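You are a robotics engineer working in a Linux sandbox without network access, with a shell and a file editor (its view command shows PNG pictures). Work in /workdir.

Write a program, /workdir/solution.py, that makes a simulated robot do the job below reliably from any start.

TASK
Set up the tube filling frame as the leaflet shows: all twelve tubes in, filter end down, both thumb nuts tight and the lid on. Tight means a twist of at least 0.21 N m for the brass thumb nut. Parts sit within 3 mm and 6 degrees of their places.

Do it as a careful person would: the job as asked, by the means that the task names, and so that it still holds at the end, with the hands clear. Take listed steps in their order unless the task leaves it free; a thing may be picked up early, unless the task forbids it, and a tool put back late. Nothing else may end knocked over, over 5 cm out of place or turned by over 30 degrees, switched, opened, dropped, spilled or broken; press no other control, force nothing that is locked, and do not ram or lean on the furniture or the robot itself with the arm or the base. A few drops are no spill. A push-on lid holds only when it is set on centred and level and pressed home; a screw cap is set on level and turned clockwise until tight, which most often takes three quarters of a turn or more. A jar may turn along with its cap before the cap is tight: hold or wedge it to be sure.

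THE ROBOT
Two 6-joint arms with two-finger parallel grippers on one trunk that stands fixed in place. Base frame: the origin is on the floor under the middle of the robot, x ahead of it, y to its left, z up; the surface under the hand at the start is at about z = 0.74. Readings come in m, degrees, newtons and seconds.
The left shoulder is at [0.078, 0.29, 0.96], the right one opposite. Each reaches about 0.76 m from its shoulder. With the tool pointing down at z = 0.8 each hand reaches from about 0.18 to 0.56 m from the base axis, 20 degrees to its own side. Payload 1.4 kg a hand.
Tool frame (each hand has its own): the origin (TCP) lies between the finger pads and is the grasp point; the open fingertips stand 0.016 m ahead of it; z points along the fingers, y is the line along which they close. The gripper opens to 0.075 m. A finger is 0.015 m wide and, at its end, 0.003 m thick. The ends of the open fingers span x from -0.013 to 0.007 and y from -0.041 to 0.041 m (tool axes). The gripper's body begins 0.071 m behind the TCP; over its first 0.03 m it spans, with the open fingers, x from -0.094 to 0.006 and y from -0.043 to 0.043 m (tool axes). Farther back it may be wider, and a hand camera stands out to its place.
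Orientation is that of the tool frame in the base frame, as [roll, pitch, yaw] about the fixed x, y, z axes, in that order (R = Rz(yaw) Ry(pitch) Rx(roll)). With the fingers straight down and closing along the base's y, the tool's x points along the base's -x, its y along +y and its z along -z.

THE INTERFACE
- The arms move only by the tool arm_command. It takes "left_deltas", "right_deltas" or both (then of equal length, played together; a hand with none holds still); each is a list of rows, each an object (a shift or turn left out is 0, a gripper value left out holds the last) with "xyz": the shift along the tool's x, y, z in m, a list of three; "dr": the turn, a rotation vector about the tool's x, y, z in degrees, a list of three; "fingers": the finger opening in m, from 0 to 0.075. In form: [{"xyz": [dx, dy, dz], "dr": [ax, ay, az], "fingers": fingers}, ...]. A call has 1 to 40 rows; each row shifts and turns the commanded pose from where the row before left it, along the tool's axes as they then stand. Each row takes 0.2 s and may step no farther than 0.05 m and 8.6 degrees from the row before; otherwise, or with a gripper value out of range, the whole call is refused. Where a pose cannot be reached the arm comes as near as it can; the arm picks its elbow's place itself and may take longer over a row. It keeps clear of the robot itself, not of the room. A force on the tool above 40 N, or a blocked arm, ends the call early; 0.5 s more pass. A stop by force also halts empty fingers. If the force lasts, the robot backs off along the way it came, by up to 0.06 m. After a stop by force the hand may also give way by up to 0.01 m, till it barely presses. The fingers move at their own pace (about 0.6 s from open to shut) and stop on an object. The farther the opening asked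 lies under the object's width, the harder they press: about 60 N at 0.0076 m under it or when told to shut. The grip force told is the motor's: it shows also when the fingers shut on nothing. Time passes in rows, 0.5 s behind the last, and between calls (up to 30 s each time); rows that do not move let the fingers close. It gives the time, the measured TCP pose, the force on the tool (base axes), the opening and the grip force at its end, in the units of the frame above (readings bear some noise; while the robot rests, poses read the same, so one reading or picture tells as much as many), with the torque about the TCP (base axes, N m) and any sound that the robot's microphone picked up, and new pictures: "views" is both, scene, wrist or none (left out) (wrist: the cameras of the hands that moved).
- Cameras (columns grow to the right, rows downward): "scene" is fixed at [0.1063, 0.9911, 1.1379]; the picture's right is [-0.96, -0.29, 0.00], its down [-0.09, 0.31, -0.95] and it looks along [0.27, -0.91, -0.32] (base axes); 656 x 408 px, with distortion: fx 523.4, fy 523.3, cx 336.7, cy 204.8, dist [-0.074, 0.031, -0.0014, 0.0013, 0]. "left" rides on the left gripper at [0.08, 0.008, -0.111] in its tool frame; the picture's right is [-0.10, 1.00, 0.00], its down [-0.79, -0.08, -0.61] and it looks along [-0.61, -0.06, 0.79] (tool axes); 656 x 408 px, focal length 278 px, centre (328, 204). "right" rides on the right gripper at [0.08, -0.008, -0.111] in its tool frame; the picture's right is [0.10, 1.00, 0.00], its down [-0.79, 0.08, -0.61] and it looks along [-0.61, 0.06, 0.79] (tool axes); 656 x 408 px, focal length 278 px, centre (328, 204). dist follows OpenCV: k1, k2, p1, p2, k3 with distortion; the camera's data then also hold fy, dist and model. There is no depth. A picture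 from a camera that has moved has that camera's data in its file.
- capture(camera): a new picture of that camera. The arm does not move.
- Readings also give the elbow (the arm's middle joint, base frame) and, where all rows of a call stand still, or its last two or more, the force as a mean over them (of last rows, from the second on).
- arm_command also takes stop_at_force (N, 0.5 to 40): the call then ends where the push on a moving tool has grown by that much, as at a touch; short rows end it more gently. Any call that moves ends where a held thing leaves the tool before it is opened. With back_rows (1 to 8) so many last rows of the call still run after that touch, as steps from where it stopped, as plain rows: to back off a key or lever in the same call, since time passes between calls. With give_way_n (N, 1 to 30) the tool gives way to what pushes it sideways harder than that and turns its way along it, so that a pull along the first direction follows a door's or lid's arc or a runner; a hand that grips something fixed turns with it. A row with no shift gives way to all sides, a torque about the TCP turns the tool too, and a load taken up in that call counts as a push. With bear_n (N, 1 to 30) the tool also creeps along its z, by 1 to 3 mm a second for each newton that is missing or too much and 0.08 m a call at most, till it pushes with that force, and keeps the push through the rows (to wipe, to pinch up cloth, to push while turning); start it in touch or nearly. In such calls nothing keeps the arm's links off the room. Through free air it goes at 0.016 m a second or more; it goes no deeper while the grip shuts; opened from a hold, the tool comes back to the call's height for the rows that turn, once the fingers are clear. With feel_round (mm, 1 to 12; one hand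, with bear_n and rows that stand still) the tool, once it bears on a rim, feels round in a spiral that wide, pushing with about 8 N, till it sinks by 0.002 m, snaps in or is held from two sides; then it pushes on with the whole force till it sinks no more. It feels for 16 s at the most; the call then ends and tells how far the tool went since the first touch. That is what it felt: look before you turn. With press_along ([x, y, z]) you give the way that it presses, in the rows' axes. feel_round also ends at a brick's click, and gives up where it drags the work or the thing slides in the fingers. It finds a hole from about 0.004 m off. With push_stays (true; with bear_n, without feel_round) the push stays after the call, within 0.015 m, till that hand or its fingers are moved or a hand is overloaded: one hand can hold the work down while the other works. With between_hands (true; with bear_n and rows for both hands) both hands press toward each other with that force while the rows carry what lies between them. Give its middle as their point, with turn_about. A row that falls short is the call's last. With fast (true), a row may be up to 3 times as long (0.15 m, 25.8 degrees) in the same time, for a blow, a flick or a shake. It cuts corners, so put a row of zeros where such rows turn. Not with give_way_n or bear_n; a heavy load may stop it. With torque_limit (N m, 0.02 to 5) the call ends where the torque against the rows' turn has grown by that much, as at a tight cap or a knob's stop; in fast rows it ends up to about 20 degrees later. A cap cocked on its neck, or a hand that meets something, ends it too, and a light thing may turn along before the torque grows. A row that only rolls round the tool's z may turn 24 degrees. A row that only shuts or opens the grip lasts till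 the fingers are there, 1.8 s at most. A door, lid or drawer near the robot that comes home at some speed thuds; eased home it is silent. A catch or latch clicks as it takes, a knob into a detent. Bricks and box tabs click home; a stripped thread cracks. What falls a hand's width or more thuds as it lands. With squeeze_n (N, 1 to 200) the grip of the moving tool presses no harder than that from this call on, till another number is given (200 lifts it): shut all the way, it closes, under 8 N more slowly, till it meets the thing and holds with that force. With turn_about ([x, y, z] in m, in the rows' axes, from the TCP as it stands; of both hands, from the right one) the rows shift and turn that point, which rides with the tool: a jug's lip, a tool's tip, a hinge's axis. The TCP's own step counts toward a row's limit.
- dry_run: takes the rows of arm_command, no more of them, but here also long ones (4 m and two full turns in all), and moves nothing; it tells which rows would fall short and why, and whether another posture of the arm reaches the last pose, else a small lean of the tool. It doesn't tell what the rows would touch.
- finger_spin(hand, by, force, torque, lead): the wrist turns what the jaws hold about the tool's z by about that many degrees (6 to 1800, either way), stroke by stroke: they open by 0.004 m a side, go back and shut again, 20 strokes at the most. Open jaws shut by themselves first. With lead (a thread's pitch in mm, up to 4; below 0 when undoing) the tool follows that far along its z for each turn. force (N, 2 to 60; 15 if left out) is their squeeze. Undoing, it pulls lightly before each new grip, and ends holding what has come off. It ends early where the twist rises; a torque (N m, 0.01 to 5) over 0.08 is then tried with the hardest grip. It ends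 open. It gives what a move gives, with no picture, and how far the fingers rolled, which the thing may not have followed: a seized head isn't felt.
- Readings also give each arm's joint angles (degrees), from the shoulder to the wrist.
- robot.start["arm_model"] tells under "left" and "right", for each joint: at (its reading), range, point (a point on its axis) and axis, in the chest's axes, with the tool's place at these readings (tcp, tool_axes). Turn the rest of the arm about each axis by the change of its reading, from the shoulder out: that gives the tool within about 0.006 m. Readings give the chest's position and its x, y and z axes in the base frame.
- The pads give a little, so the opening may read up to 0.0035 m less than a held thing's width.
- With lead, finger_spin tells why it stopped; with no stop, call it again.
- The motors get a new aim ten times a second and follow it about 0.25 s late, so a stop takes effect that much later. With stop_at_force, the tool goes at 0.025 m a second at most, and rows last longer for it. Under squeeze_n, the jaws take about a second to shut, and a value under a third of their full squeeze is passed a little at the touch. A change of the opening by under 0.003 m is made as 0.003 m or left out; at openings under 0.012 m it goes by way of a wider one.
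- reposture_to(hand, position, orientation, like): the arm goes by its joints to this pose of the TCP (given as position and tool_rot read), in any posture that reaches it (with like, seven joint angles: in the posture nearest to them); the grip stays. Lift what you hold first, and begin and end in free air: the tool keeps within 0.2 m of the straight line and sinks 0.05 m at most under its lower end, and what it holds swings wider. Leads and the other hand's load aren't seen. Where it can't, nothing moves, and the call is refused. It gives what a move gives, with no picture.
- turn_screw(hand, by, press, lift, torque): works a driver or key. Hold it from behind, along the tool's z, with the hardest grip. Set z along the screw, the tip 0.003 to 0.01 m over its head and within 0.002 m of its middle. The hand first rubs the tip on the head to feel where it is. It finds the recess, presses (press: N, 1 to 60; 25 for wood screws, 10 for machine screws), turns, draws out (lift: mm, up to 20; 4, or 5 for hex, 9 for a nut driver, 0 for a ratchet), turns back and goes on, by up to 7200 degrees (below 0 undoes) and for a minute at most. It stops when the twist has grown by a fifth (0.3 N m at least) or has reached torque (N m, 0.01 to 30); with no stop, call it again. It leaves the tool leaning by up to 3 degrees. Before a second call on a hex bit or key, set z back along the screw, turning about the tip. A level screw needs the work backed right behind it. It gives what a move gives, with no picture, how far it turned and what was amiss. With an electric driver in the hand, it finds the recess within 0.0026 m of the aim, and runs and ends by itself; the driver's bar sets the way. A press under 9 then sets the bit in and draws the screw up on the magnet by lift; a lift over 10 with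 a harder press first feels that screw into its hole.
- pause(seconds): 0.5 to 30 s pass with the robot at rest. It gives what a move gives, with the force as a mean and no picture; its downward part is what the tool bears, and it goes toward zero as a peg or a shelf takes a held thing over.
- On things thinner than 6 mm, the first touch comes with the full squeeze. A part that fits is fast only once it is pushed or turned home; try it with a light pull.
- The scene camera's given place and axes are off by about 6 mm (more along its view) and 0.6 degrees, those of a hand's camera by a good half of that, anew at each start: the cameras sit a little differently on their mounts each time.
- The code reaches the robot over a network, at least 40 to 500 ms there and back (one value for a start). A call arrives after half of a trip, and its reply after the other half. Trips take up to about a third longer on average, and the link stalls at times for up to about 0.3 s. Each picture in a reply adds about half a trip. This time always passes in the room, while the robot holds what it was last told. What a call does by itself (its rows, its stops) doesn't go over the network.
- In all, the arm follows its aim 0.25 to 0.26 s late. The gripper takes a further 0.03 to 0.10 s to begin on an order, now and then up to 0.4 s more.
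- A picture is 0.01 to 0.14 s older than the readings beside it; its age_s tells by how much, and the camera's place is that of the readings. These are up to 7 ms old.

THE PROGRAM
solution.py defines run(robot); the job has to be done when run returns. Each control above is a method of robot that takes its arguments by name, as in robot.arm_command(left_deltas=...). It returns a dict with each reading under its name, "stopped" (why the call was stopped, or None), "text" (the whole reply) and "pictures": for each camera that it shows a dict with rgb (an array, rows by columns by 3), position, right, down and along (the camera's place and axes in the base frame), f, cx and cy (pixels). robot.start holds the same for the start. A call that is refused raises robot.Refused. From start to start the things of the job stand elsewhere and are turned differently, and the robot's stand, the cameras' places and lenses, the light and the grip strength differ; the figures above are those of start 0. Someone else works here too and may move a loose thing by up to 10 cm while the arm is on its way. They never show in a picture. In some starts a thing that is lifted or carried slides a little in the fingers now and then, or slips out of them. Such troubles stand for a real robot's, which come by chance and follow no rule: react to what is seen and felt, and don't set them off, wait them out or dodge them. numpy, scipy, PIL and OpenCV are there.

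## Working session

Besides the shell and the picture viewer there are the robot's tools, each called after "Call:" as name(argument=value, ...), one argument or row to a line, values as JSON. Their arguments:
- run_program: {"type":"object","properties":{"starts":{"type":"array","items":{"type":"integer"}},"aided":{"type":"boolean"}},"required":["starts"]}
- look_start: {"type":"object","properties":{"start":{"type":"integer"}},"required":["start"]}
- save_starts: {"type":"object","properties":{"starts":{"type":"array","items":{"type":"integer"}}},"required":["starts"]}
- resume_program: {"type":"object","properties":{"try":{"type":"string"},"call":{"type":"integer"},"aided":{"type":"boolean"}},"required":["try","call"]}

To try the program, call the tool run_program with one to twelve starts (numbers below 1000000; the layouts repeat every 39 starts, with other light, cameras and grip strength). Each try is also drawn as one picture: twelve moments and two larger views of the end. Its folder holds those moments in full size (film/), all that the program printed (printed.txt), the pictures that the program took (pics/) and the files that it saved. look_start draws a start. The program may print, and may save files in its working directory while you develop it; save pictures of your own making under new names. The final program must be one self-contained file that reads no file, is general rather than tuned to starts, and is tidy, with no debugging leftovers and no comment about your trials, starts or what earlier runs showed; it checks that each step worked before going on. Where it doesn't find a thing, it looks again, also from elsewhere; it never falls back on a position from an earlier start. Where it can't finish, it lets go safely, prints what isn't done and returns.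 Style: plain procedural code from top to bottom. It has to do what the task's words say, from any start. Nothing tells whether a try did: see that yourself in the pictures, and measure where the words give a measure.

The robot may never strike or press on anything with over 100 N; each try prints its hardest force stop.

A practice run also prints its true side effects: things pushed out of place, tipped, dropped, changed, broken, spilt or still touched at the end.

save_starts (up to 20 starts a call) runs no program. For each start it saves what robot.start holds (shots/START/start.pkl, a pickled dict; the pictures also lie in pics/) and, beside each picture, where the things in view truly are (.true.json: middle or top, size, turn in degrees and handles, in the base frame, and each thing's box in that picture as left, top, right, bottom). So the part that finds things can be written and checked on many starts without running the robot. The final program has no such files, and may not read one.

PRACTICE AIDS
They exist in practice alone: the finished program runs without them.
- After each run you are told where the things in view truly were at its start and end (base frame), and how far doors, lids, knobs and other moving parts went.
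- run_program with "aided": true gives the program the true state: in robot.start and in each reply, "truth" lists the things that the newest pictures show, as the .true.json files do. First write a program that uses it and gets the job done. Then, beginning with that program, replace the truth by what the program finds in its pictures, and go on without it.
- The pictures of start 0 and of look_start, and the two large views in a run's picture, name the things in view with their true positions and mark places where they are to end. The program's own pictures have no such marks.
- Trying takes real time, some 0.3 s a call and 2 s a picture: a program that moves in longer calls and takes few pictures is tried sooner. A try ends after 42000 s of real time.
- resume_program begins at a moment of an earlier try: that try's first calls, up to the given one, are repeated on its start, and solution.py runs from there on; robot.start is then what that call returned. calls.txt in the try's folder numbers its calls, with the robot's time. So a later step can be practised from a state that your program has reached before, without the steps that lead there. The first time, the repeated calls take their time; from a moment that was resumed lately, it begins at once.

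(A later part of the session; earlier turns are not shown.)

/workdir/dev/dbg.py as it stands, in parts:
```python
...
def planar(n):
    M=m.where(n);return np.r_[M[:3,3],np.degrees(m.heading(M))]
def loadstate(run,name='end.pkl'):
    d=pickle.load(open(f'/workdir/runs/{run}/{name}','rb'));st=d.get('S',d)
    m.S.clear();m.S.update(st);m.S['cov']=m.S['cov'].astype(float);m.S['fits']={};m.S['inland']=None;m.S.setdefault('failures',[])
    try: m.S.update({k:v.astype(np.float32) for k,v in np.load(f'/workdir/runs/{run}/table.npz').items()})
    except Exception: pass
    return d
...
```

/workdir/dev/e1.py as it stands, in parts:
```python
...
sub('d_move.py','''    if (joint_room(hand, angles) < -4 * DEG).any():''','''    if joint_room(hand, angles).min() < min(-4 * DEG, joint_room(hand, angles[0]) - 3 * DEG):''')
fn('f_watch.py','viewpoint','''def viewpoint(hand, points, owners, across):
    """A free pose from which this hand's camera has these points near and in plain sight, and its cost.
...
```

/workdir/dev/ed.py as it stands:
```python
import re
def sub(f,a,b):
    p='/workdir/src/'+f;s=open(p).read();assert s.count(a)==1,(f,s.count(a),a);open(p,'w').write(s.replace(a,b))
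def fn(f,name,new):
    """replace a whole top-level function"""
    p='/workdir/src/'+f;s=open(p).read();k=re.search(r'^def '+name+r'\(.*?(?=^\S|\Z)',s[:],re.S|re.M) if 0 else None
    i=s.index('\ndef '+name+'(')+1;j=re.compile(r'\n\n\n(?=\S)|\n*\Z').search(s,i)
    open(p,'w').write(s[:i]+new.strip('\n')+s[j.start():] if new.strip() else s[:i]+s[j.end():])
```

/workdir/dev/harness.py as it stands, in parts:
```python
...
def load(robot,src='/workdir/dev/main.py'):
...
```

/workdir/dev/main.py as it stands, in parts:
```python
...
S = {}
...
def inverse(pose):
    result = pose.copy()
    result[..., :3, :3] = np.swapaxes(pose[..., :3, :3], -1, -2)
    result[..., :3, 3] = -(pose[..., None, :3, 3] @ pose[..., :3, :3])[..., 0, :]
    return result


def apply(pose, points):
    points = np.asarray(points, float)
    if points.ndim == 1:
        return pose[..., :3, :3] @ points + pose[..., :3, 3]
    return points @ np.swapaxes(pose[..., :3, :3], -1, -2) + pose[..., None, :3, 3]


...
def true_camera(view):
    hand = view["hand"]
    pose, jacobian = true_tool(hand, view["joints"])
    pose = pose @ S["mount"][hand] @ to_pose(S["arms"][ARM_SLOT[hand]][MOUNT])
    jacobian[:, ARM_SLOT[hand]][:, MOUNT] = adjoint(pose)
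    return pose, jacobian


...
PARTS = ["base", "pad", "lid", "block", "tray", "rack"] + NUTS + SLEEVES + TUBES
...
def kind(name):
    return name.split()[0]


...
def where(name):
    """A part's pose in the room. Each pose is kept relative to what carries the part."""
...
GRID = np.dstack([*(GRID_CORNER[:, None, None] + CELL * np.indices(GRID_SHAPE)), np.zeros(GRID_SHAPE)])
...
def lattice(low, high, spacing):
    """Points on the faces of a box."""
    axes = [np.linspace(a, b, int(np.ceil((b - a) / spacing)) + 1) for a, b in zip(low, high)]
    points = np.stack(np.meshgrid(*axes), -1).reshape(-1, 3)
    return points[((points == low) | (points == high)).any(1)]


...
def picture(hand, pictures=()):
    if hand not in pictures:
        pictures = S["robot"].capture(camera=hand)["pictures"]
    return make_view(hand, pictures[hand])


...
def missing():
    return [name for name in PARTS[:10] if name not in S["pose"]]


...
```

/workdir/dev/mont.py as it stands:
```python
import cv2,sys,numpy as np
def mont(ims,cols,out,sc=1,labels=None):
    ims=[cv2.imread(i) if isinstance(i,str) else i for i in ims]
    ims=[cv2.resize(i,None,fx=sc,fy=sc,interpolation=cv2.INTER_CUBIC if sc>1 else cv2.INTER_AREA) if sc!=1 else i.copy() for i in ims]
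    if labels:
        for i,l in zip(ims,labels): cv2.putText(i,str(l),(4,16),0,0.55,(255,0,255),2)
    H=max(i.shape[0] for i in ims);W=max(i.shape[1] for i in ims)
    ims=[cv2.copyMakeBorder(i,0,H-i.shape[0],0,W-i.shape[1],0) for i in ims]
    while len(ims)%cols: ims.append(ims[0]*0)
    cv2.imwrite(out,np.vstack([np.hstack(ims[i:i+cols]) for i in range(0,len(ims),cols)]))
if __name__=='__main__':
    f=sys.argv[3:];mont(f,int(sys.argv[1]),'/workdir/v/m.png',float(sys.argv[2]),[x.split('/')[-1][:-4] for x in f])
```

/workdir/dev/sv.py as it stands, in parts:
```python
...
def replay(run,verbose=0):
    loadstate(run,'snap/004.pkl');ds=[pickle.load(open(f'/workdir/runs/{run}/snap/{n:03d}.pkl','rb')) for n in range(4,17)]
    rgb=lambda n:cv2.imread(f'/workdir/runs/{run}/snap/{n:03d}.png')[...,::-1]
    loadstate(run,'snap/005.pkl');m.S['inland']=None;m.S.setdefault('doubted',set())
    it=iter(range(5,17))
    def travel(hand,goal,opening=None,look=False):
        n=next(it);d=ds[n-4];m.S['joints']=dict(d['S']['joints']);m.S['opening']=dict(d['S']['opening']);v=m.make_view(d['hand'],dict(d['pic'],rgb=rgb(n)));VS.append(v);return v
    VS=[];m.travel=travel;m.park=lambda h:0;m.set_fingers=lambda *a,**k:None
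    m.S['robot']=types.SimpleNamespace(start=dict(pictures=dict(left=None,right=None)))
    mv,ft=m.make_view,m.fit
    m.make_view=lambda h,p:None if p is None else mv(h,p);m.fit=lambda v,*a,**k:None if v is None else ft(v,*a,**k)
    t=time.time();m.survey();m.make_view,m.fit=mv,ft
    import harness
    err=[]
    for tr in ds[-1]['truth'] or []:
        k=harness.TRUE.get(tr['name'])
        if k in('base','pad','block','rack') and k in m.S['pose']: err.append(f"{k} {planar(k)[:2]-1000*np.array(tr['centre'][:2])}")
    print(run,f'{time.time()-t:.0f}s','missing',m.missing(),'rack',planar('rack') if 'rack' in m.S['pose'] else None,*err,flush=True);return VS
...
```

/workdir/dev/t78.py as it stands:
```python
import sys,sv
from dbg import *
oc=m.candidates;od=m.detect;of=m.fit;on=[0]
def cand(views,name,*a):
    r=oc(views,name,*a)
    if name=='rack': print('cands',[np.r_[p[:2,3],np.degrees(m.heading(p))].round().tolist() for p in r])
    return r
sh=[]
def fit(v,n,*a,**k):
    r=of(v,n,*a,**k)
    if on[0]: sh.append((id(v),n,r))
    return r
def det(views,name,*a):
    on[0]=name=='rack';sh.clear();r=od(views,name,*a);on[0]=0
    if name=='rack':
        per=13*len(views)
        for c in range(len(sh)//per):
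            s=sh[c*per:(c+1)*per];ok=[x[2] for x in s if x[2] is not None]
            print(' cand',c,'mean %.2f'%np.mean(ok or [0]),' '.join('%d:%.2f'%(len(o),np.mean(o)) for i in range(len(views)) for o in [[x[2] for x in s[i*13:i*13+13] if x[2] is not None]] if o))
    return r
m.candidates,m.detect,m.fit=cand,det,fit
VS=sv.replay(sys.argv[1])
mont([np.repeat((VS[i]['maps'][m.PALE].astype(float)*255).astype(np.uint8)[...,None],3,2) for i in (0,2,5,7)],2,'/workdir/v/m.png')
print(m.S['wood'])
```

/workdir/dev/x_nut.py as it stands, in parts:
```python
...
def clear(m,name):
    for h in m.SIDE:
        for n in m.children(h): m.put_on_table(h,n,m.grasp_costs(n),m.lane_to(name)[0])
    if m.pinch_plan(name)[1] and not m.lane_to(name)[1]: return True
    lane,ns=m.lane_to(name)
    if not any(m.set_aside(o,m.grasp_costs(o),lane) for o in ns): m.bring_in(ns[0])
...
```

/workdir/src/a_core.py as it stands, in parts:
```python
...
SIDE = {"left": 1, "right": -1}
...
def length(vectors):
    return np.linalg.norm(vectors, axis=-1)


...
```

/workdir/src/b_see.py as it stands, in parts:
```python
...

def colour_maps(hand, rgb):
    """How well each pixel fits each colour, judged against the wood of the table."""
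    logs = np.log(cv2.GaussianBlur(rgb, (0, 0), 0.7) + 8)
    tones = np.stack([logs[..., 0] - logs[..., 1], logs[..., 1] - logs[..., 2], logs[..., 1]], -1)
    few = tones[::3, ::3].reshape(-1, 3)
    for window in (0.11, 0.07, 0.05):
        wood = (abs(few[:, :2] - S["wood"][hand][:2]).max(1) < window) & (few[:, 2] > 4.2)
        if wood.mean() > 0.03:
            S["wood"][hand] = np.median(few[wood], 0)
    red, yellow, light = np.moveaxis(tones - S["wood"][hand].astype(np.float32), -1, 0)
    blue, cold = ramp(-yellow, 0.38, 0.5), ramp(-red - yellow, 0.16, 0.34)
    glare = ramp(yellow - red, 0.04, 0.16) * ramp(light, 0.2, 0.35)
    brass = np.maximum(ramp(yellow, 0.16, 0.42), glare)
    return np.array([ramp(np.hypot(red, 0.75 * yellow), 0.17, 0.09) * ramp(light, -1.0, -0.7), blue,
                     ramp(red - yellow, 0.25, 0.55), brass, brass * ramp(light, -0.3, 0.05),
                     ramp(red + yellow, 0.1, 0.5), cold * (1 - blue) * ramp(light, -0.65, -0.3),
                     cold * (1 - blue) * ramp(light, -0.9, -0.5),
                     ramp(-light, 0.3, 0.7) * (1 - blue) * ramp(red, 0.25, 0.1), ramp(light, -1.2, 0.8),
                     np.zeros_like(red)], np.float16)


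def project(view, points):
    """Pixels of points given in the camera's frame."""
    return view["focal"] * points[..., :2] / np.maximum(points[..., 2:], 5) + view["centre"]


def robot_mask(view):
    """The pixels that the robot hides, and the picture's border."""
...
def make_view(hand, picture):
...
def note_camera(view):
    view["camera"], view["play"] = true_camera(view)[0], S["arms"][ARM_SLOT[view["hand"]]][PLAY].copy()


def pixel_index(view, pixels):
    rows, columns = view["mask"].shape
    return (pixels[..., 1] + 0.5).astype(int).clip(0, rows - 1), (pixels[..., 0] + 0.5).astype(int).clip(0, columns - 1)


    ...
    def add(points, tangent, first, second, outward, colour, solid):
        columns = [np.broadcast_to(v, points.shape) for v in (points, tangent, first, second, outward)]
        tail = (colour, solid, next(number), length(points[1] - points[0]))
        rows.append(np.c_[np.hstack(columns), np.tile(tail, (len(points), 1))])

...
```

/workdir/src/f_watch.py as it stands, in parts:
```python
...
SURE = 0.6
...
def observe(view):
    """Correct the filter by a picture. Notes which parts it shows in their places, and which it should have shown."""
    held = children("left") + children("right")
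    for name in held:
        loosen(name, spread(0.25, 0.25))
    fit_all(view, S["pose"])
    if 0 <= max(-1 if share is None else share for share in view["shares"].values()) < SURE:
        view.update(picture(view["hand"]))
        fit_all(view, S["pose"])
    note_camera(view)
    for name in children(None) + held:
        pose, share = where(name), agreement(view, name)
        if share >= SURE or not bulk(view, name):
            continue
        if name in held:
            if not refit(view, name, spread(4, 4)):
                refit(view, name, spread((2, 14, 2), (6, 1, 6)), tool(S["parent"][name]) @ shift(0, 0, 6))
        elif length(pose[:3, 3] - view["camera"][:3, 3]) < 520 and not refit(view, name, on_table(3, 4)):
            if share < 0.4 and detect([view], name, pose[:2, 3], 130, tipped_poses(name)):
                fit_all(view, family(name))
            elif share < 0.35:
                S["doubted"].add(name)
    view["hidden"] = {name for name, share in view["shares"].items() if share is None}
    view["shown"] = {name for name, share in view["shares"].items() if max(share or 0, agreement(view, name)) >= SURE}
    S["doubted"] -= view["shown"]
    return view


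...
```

```bash
cd /workdir/dev; export PYTHONPATH=.:$PYTHONPATH; sed -n '/^def make_view/,/^def edge_table/p' ../src/b_see.py; grep -n '"wood"\|wood=' ../src/*.py | cut -c1-200; cat > t79.py <<'E'
"""wood tone by geometry in the survey views"""
import sys,glob,os
from dbg import *
np.set_printoptions(precision=2,suppress=True,linewidth=200)
G=m.GRID[225:375:6,150:675:8].reshape(-1,3);out={};seen=set()
for run in sorted(glob.glob('/workdir/runs/0[34]*_*')):
    st=run.split('start')[1]
    if st in seen or not os.path.exists(run+'/snap/016.pkl'): continue
    res={}
    try:
      for n in range(1,17):
        d=pickle.load(open(f'{run}/snap/{n:03d}.pkl','rb'));m.S.update(d['S']);h=d['hand']
        if n==1 and d['call']>1: break
        v=m.make_view(h,dict(d['pic'],rgb=cv2.imread(f'{run}/snap/{n:03d}.png')[...,::-1]))
        P=m.apply(m.inverse(m.true_camera(v)[0]),G);i=m.pixel_index(v,m.project(v,P));ok=(P[:,2]>50)&~v['mask'][i]
        l=np.log(v['rgb'][i][ok].astype(float)+8);t=np.c_[l[:,0]-l[:,1],l[:,1]-l[:,2],l[:,1]]
        res.setdefault(h,[]).append((n,ok.sum(),*(np.median(t,0) if len(t) else (0,0,0))))
    except Exception as e: print(st,e);continue
    if res: seen.add(st);out[st]=res
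pickle.dump(out,open('/tmp/wood.pkl','wb'))
A=np.array([np.median(np.array(r)[2:,2:],0) for res in out.values() for r in res.values()]);print(len(A),A.mean(0),A.std(0),A.min(0),A.max(0))
for h in m.SIDE: print(np.array(out['722'][h]).T)
dev=np.array([abs(np.array(r)[:,2:4]-np.median(np.array(r)[2:,2:4],0)).max(1) for res in out.values() for r in res.values()]);print('max dev by view',dev.max(0),'counts',np.array([np.array(r)[:,1] for res in out.values() for r in res.values()]).min(0))
print(np.sort(abs(A[:,:2]-m.np.array([.2,.3])).max(1))[-12:])
E
python3 t79.py
```

```text
def make_view(hand, picture):
    rgb = picture["rgb"].astype(np.float32)
    view = dict(hand=hand, joints=S["joints"][hand], rgb=rgb, maps=colour_maps(hand, rgb), focal=picture["f"],
                centre=np.array([picture["cx"], picture["cy"]]) - 0.5, weights={}, shares={})
    view["mask"] = robot_mask(view)
    note_camera(view)
    return view


def note_camera(view):
    view["camera"], view["play"] = true_camera(view)[0], S["arms"][ARM_SLOT[view["hand"]]][PLAY].copy()


def pixel_index(view, pixels):
    rows, columns = view["mask"].shape
    return (pixels[..., 1] + 0.5).astype(int).clip(0, rows - 1), (pixels[..., 0] + 0.5).astype(int).clip(0, columns - 1)


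def edge_table(part):
../src/a_core.py:334:             wood={hand: np.array([0.19, 0.29, 5.0]) for hand in SIDE})
../src/b_see.py:45:        wood = (abs(few[:, :2] - S["wood"][hand][:2]).max(1) < window) & (few[:, 2] > 4.2)
../src/b_see.py:47:            S["wood"][hand] = np.median(few[wood], 0)
../src/b_see.py:48:    red, yellow, light = np.moveaxis(tones - S["wood"][hand].astype(np.float32), -1, 0)
132 [0.18 0.28 4.97] [0.03 0.04 0.1 ] [0.   0.16 4.68] [0.3  0.36 5.25]
[[   1.      3.      5.      6.      7.      8.      9.     10.  ]
 [ 874.    911.   1438.   1056.    856.    252.    602.   1033.  ]
 [   0.01    0.01    0.01    0.01   -0.01    0.01    0.      0.  ]
 [   0.16    0.16    0.17    0.16    0.13    0.16    0.15    0.16]
 [   4.93    5.02    5.03    5.05    5.07    4.86    4.97    5.02]]
[[   2.      4.     11.     12.     13.     14.     15.     16.  ]
 [ 911.    925.    943.    578.    227.    826.   1107.   1413.  ]
 [   0.2     0.2     0.2     0.2     0.21    0.19    0.2     0.2 ]
 [   0.29    0.29    0.29    0.3     0.3     0.26    0.27    0.29]
 [   4.98    4.95    4.95    4.96    5.      4.98    5.      4.98]]
max dev by view [0.05 0.08 0.02 0.02 0.18 0.22 0.05 0.02] counts [573. 723. 838. 526. 191. 224. 555. 894.]
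[0.08 0.08 0.09 0.09 0.09 0.1  0.1  0.1  0.1  0.11 0.12 0.2 ]
```

```bash
cd /workdir/dev; export PYTHONPATH=.:$PYTHONPATH; sed -n '/^def begin/,$p' ../src/a_core.py; python3 - <<'E'
import ed
ed.sub('b_see.py','''def colour_maps(hand, rgb):
    """How well each pixel fits each colour, judged against the wood of the table."""
    logs = np.log(cv2.GaussianBlur(rgb, (0, 0), 0.7) + 8)
    tones = np.stack([logs[..., 0] - logs[..., 1], logs[..., 1] - logs[..., 2], logs[..., 1]], -1)
    few = tones[::3, ::3].reshape(-1, 3)
    for window in (0.11, 0.07, 0.05):
        wood = (abs(few[:, :2] - S["wood"][hand][:2]).max(1) < window) & (few[:, 2] > 4.2)
        if wood.mean() > 0.03:
            S["wood"][hand] = np.median(few[wood], 0)
    red, yellow, light = np.moveaxis(tones - S["wood"][hand].astype(np.float32), -1, 0)
''','''def wood_tone(view, tones):
    """The tone of the table's wood in a picture. A camera's first idea of it comes from the middle of the table."""
    hand, few = view["hand"], tones[::3, ::3].reshape(-1, 3)
    if hand not in S["wood"]:
        points = apply(inverse(view["camera"]), lattice((350, -500, 0), (650, 550, 0), 14))
        index = pixel_index(view, project(view, points))
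        S["wood"][hand] = np.median(tones[index][(points[:, 2] > 50) & ~view["mask"][index]], 0)
    for window in (0.11, 0.07, 0.05):
        wood = (abs(few[:, :2] - S["wood"][hand][:2]).max(1) < window) & (few[:, 2] > 4.2)
        if wood.mean() > 0.03:
            S["wood"][hand] = np.median(few[wood], 0)
    return S["wood"][hand]


def colour_maps(view):
    """How well each pixel fits each colour, judged against the wood of the table."""
    logs = np.log(cv2.GaussianBlur(view["rgb"], (0, 0), 0.7) + 8)
    tones = np.stack([logs[..., 0] - logs[..., 1], logs[..., 1] - logs[..., 2], logs[..., 1]], -1)
    red, yellow, light = np.moveaxis(tones - wood_tone(view, tones), -1, 0)
''')
ed.fn('b_see.py','make_view','''def make_view(hand, picture):
    view = dict(hand=hand, joints=S["joints"][hand], rgb=picture["rgb"].astype(np.float32), focal=picture["f"],
                centre=np.array([picture["cx"], picture["cy"]]) - 0.5, weights={}, shares={})
    note_camera(view)
    view["mask"] = robot_mask(view)
    view["maps"] = colour_maps(view)
    return view
''')
ed.sub('a_core.py','''wood={hand: np.array([0.19, 0.29, 5.0]) for hand in SIDE})''','''wood={})''')
ed.sub('f_watch.py','''    if 0 <= max(-1 if share is None else share for share in view["shares"].values()) < SURE:''','''    if max((share for share in view["shares"].values() if share is not None), default=1) < SURE:''')
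s=open('sv.py').read()
s=s.replace("m.S['inland']=None;","m.S['inland']=None;m.S['wood']={};")
open('sv.py','w').write(s)
E
python3 t78.py 045_start722 2>&1 | cut -c1-200
```

```text
def begin(robot):
    S.clear()
    S.update(robot=robot, arms=np.tile(ARM_MEAN, 2), parent={}, pose={}, joints={}, opening={}, mount={}, fits={},
             cov=np.diag(np.r_[ARM_SPREAD, ARM_SPREAD, np.zeros(6 * len(PARTS))] ** 2),
             wood={hand: np.array([0.19, 0.29, 5.0]) for hand in SIDE})
    note_readings(robot.start)
    S.update(aim=dict(S["joints"]), slack={hand: np.zeros(6) for hand in SIDE}, inland=None, doubted=set(), last={},
             bias={hand: np.zeros(6) for hand in SIDE}, lead={}, hold={}, random=np.random.default_rng(0),
             posture=(None, np.zeros(6)), failures=[])
    for hand in SIDE:
        picture = robot.start["pictures"][hand]
        camera = shift(*(1000 * np.array(picture["position"]) - (0, 0, TABLE_HEIGHT)))
        camera[:3, :3] = Rotation.from_matrix(np.array([picture[k] for k in ("right", "down", "along")]).T).as_matrix()
        S["mount"][hand] = inverse(link_frames(hand, S["joints"][hand])[6]) @ camera


cands [[463.0, 419.0, 104.0], [471.0, 388.0, 104.0], [455.0, 450.0, 104.0], [479.0, 357.0, 104.0], [447.0, 481.0, 104.0]]
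 cand 0 mean 0.78 5:0.49 7:0.95 1:1.00 5:0.95 1:0.92 13:0.87 11:0.62 12:0.77
 cand 1 mean 0.84 2:0.82 5:0.96 1:1.00 2:0.89 5:0.95 13:0.91 11:0.69 12:0.80
 cand 2 mean 0.71 3:0.49 6:0.93 7:0.57 2:0.31 12:0.81 9:0.63 10:0.76
 cand 3 mean 0.44 2:0.14 9:0.35 4:0.04 5:0.10 2:0.24 13:0.58 13:0.56 13:0.58
 cand 4 mean 0.54 9:0.45 3:0.14 10:0.79 7:0.62 8:0.40
045_start722 11s missing [] rack [465.6 415.    0.  105. ] base [3.5 5.7] pad [-0.6  6.7] block [1.5 5.4]
{'left': array([0. , 0.2, 5.1], dtype=float32), 'right': array([0.2, 0.3, 5. ], dtype=float32)}
```

```bash
cd /workdir/dev; export PYTHONPATH=.:$PYTHONPATH; grep -n "^def on_table" -A4 ../src/a_core.py; cat > t80.py <<'E'
"""rack candidates: start, end, score"""
import sys,sv
from dbg import *
od=m.detect;of=m.fit;on=[0];sh=[]
def fit(v,n,*a,**k):
    p0=on[0] and planar('rack');r=of(v,n,*a,**k)
    if on[0]: sh.append((p0,planar('rack'),r))
    return r
def det(views,name,*a):
    on[0]=name=='rack';sh.clear();r=od(views,name,*a);on[0]=0
    if name=='rack':
        per=13*len(views);o=[]
        for c in range(len(sh)//per):
            s=sh[c*per:(c+1)*per];o.append((np.mean([x[2] for x in s if x[2] is not None] or [0]),m.length(s[0][0][:2]-s[-1][1][:2]),s[-1][1][:2]))
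        b=max(o,key=lambda x:x[0]) if o else None
        print('  ',' '.join(f'{a:.2f}(moved {d:.0f}, off {m.length(p-b[2]):.0f})' for a,d,p in o))
    return r
m.detect,m.fit=det,fit
for r in sys.argv[1:]: sv.replay(r)
E
python3 t80.py 045_start722 045_start761 045_start800 045_start268 045_start256 2>&1 | cut -c1-220
```

```text
296:def on_table(degrees, distance):
297-    return spread((0.05, 0.05, degrees), (distance, distance, 0.2))
298-
299-
300-def correct(change):
   0.78(moved 9, off 16) 0.84(moved 16, off 0) 0.71(moved 8, off 47) 0.44(moved 12, off 52) 0.54(moved 12, off 75)
045_start722 12s missing [] rack [465.6 415.    0.  105. ] base [3.5 5.7] pad [-0.6  6.7] block [1.5 5.4]
   0.86(moved 6, off 0) 0.64(moved 6, off 32) 0.76(moved 6, off 32) 0.50(moved 6, off 64) 0.66(moved 5, off 64)
045_start761 12s missing [] rack [461.6 417.3   0.  105.2] base [0.7 8.7] pad [-4.7  9.7] block [-1.6  8. ]
   0.86(moved 12, off 0) 0.86(moved 11, off 9) 0.51(moved 10, off 54) 0.66(moved 9, off 43) 0.39(moved 9, off 85)
045_start800 11s missing [] rack [461.4 419.3  -0.  -74.5] base [ 1.7 11.5] pad [-4.6 12.7] block [-1.  10.5]
   0.87(moved 6, off 0) 0.39(moved 9, off 36) 0.31(moved 18, off 16) 0.68(moved 6, off 64) 0.57(moved 6, off 64)
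045_start268 11s missing [] rack [342.3 438.7  -0.  -93.2] base [-3.2  0.2] pad [-2.8 -0. ] block [-2.6  0.5]
   0.44(moved 8, off 17) 0.38(moved 8, off 43) 0.89(moved 20, off 0) 0.35(moved 8, off 73) 0.73(moved 19, off 32) 0.89(moved 20, off 1)
045_start256 12s missing [] rack [ 464.5  278.9   -0.1 -104.9] base [ 1.6 -5.2] pad [ 2.3 -5.5] block [ 2.3 -5.4]
```

```bash
cd /workdir/dev; export PYTHONPATH=.:$PYTHONPATH; cat > t81.py <<'E'
"""surveys replayed, with optional gains: t81.py r,g,b RUN.."""
import sys,sv,io,contextlib
from dbg import *
g=np.array(list(map(float,sys.argv[1].split(','))));ir=cv2.imread
cv2.imread=lambda f:np.clip(ir(f)*g[::-1],0,255).astype(np.uint8)
for r in sys.argv[2:]:
    loadstate(r,'snap/017.pkl');ref={n:m.where(n)[:2,3] for n in m.PARTS[:10] if n in m.S['pose']}
    with contextlib.redirect_stdout(io.StringIO()): sv.replay(r)
    d={n:min(m.length(m.where(n)[:2,3]-p) for k,p in ref.items() if m.kind(k)==m.kind(n)) for n in ref if n in m.S['pose']}
    print(r[9:],sys.argv[1],'missing',m.missing(),f'worst {max(d.values()):.0f}',max(d,key=d.get),flush=True)
E
R=$(ls ../runs | grep -E "^04[01345]_"); (OMP_NUM_THREADS=1 python3 t81.py 1,1,1 $R > /tmp/sv_a.txt 2>&1 &) ; R2=$(ls ../runs | grep -E "^041_" | head -6); (for g in .8,1,1.2 1.2,1,.8 1,.85,1 .9,1.1,.9 .65,.65,.65 1.35,1.35,1.35; do OMP_NUM_THREADS=1 python3 t81.py $g $R2; done > /tmp/sv_b.txt 2>&1 &)
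cd ..; grep -B7 -A9 "RAISE the nut doesn't" runs/045_start237/trace.txt | cut -c1-140 | head -48; grep -B9 -A7 "RAISE the tray doesn't" runs/045_start268/trace.txt | cut -c1-140
```

```text
c449 p185 t955  persist advance nut 1
c449 p185 t955   pick right nut 1 (<4,6,30>,<4,6,30>)
c451 p186 t960     see r 1 bad:  
c454 p186 t966    grip right nut 1
c455 p186 t969     = None open 27.2 grip 16.1 F [0.6, 0.0, 0.2] T [-0.04, -0.04, 0.0]
c458 p188 t974     see r 0 bad: nut1  held nut 1 BAD [672.2  14.7  86.7]
c459 p189 t977     see l 16 bad: nut1  held nut 1 BAD [674.1  15.9  90.7]
c459 p189 t977    RAISE the nut doesn't sit in the hand as it should
c459 p189 t977   PRINT Trying again: the nut doesn't sit in the hand as i
c459 p189 t977   recover
c461 p189 t979   put_in_frame right nut 1
c461 p189 t979   put_on_table right nut 1 {}
c462 p190 t983     see r 7 bad: nut1 t5 t6  held nut 1 BAD [506.2 -49.2  85.8]
c464 p190 t988    let_go right nut 1 None <507,-48,0> #6
c466 p191 t992      see r 7 bad: t2 t3 t6 
c466 p191 t992   pick right nut 1 (<2,3,32>,<2,3,32>)
c467 p192 t996     see r 14 bad:  
--
c478 p195 t1022     watch_over right nut 1 <-112,0,141>
c479 p196 t1026       see l 17 bad: nut1 t12  held nut 1 BAD [333.3 -22.3 156.3]
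c481 p197 t1027      see r 7 bad:   held nut 1 ok [333.2 -22.5 155.8]
c485 p198 t1030      see r 7 bad:   held nut 1 ok [333.  -23.3 155. ]
c485 p198 t1030      err nut [0.7 0.1 3.1] side 0.7 top 3.1 F [ 5.9  0.2 -0.2]
c486 p199 t1034      see r 6 bad: nut1  held nut 1 BAD [327.6 -29.4 146.3]
c487 p200 t1036      see l 19 bad: nut1  held nut 1 BAD [326.2 -29.8 145.9]
c487 p200 t1036     RAISE the nut doesn't sit in the hand as it should
c487 p200 t1036   PRINT Trying again: the nut doesn't sit in the hand as i
c487 p200 t1036   recover
c489 p200 t1040   put_in_frame right nut 1
c489 p200 t1040   put_on_table right nut 1 {}
c490 p201 t1044     see r 7 bad: nut1 t10  held nut 1 BAD [ 330.7 -140.7   91.5]
c492 p201 t1049    let_go right nut 1 None <326,-143,0> #6
c494 p202 t1053      see r 8 bad:  
c494 p202 t1053   pick right nut 1 (<3,3,32>,<3,3,32>)
c495 p203 t1055     see r 8 bad: t10 
c408 p164 t854    let_go right sleeve 2 base <309,54,55> #6
c410 p165 t858      see r 14 bad: t3 
c410 p165 t858  persist advance tray
c410 p165 t858   pick right tray (<3,-0,20>,<3,-0,20>)
c411 p166 t862     see r 1 bad:  
c414 p166 t867    grip right tray
c415 p166 t869     = None open 56.0 grip 59.5 F [-10.0, -0.7, 1.9] T [0.18, -0.21, 0.02]
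c418 p168 t873     see r 0 bad: tray  held tray BAD [ 652.6 -288.6  101.3]
c419 p169 t877     see l 2 bad: tray  held tray BAD [ 652.8 -288.7  102. ]
c419 p169 t877    RAISE the tray doesn't sit in the hand as it should
c419 p169 t877   PRINT Trying again: the tray doesn't sit in the hand as 
c419 p169 t877   recover
c421 p169 t879   put_in_frame right tray
c421 p169 t879   put_on_table right tray {}
c422 p170 t882     see r 1 bad:   held tray ok [ 633.6 -311.    93. ]
c427 p170 t889    let_go right tray None <633,-312,0> #6
c429 p171 t893      see r 1 bad:  
```

```bash
cd /workdir; cat /tmp/sv_a.txt | tail -50; echo ------; cat /tmp/sv_b.txt | tail -50; ps aux | grep python | head; wc -l src/*.py
```

```text
195 1,1,1 missing [] worst 1 tray
------
214 .8,1,1.2 missing [] worst 10 lid
agent    15605  0.0  0.0   4320  2620 ?        S    11:48   0:00 grep python
   345 src/a_core.py
   504 src/b_see.py
   224 src/c_space.py
   229 src/d_move.py
   416 src/e_plan.py
   167 src/f_watch.py
   365 src/g_job.py
   139 src/h_end.py
  2389 total
```

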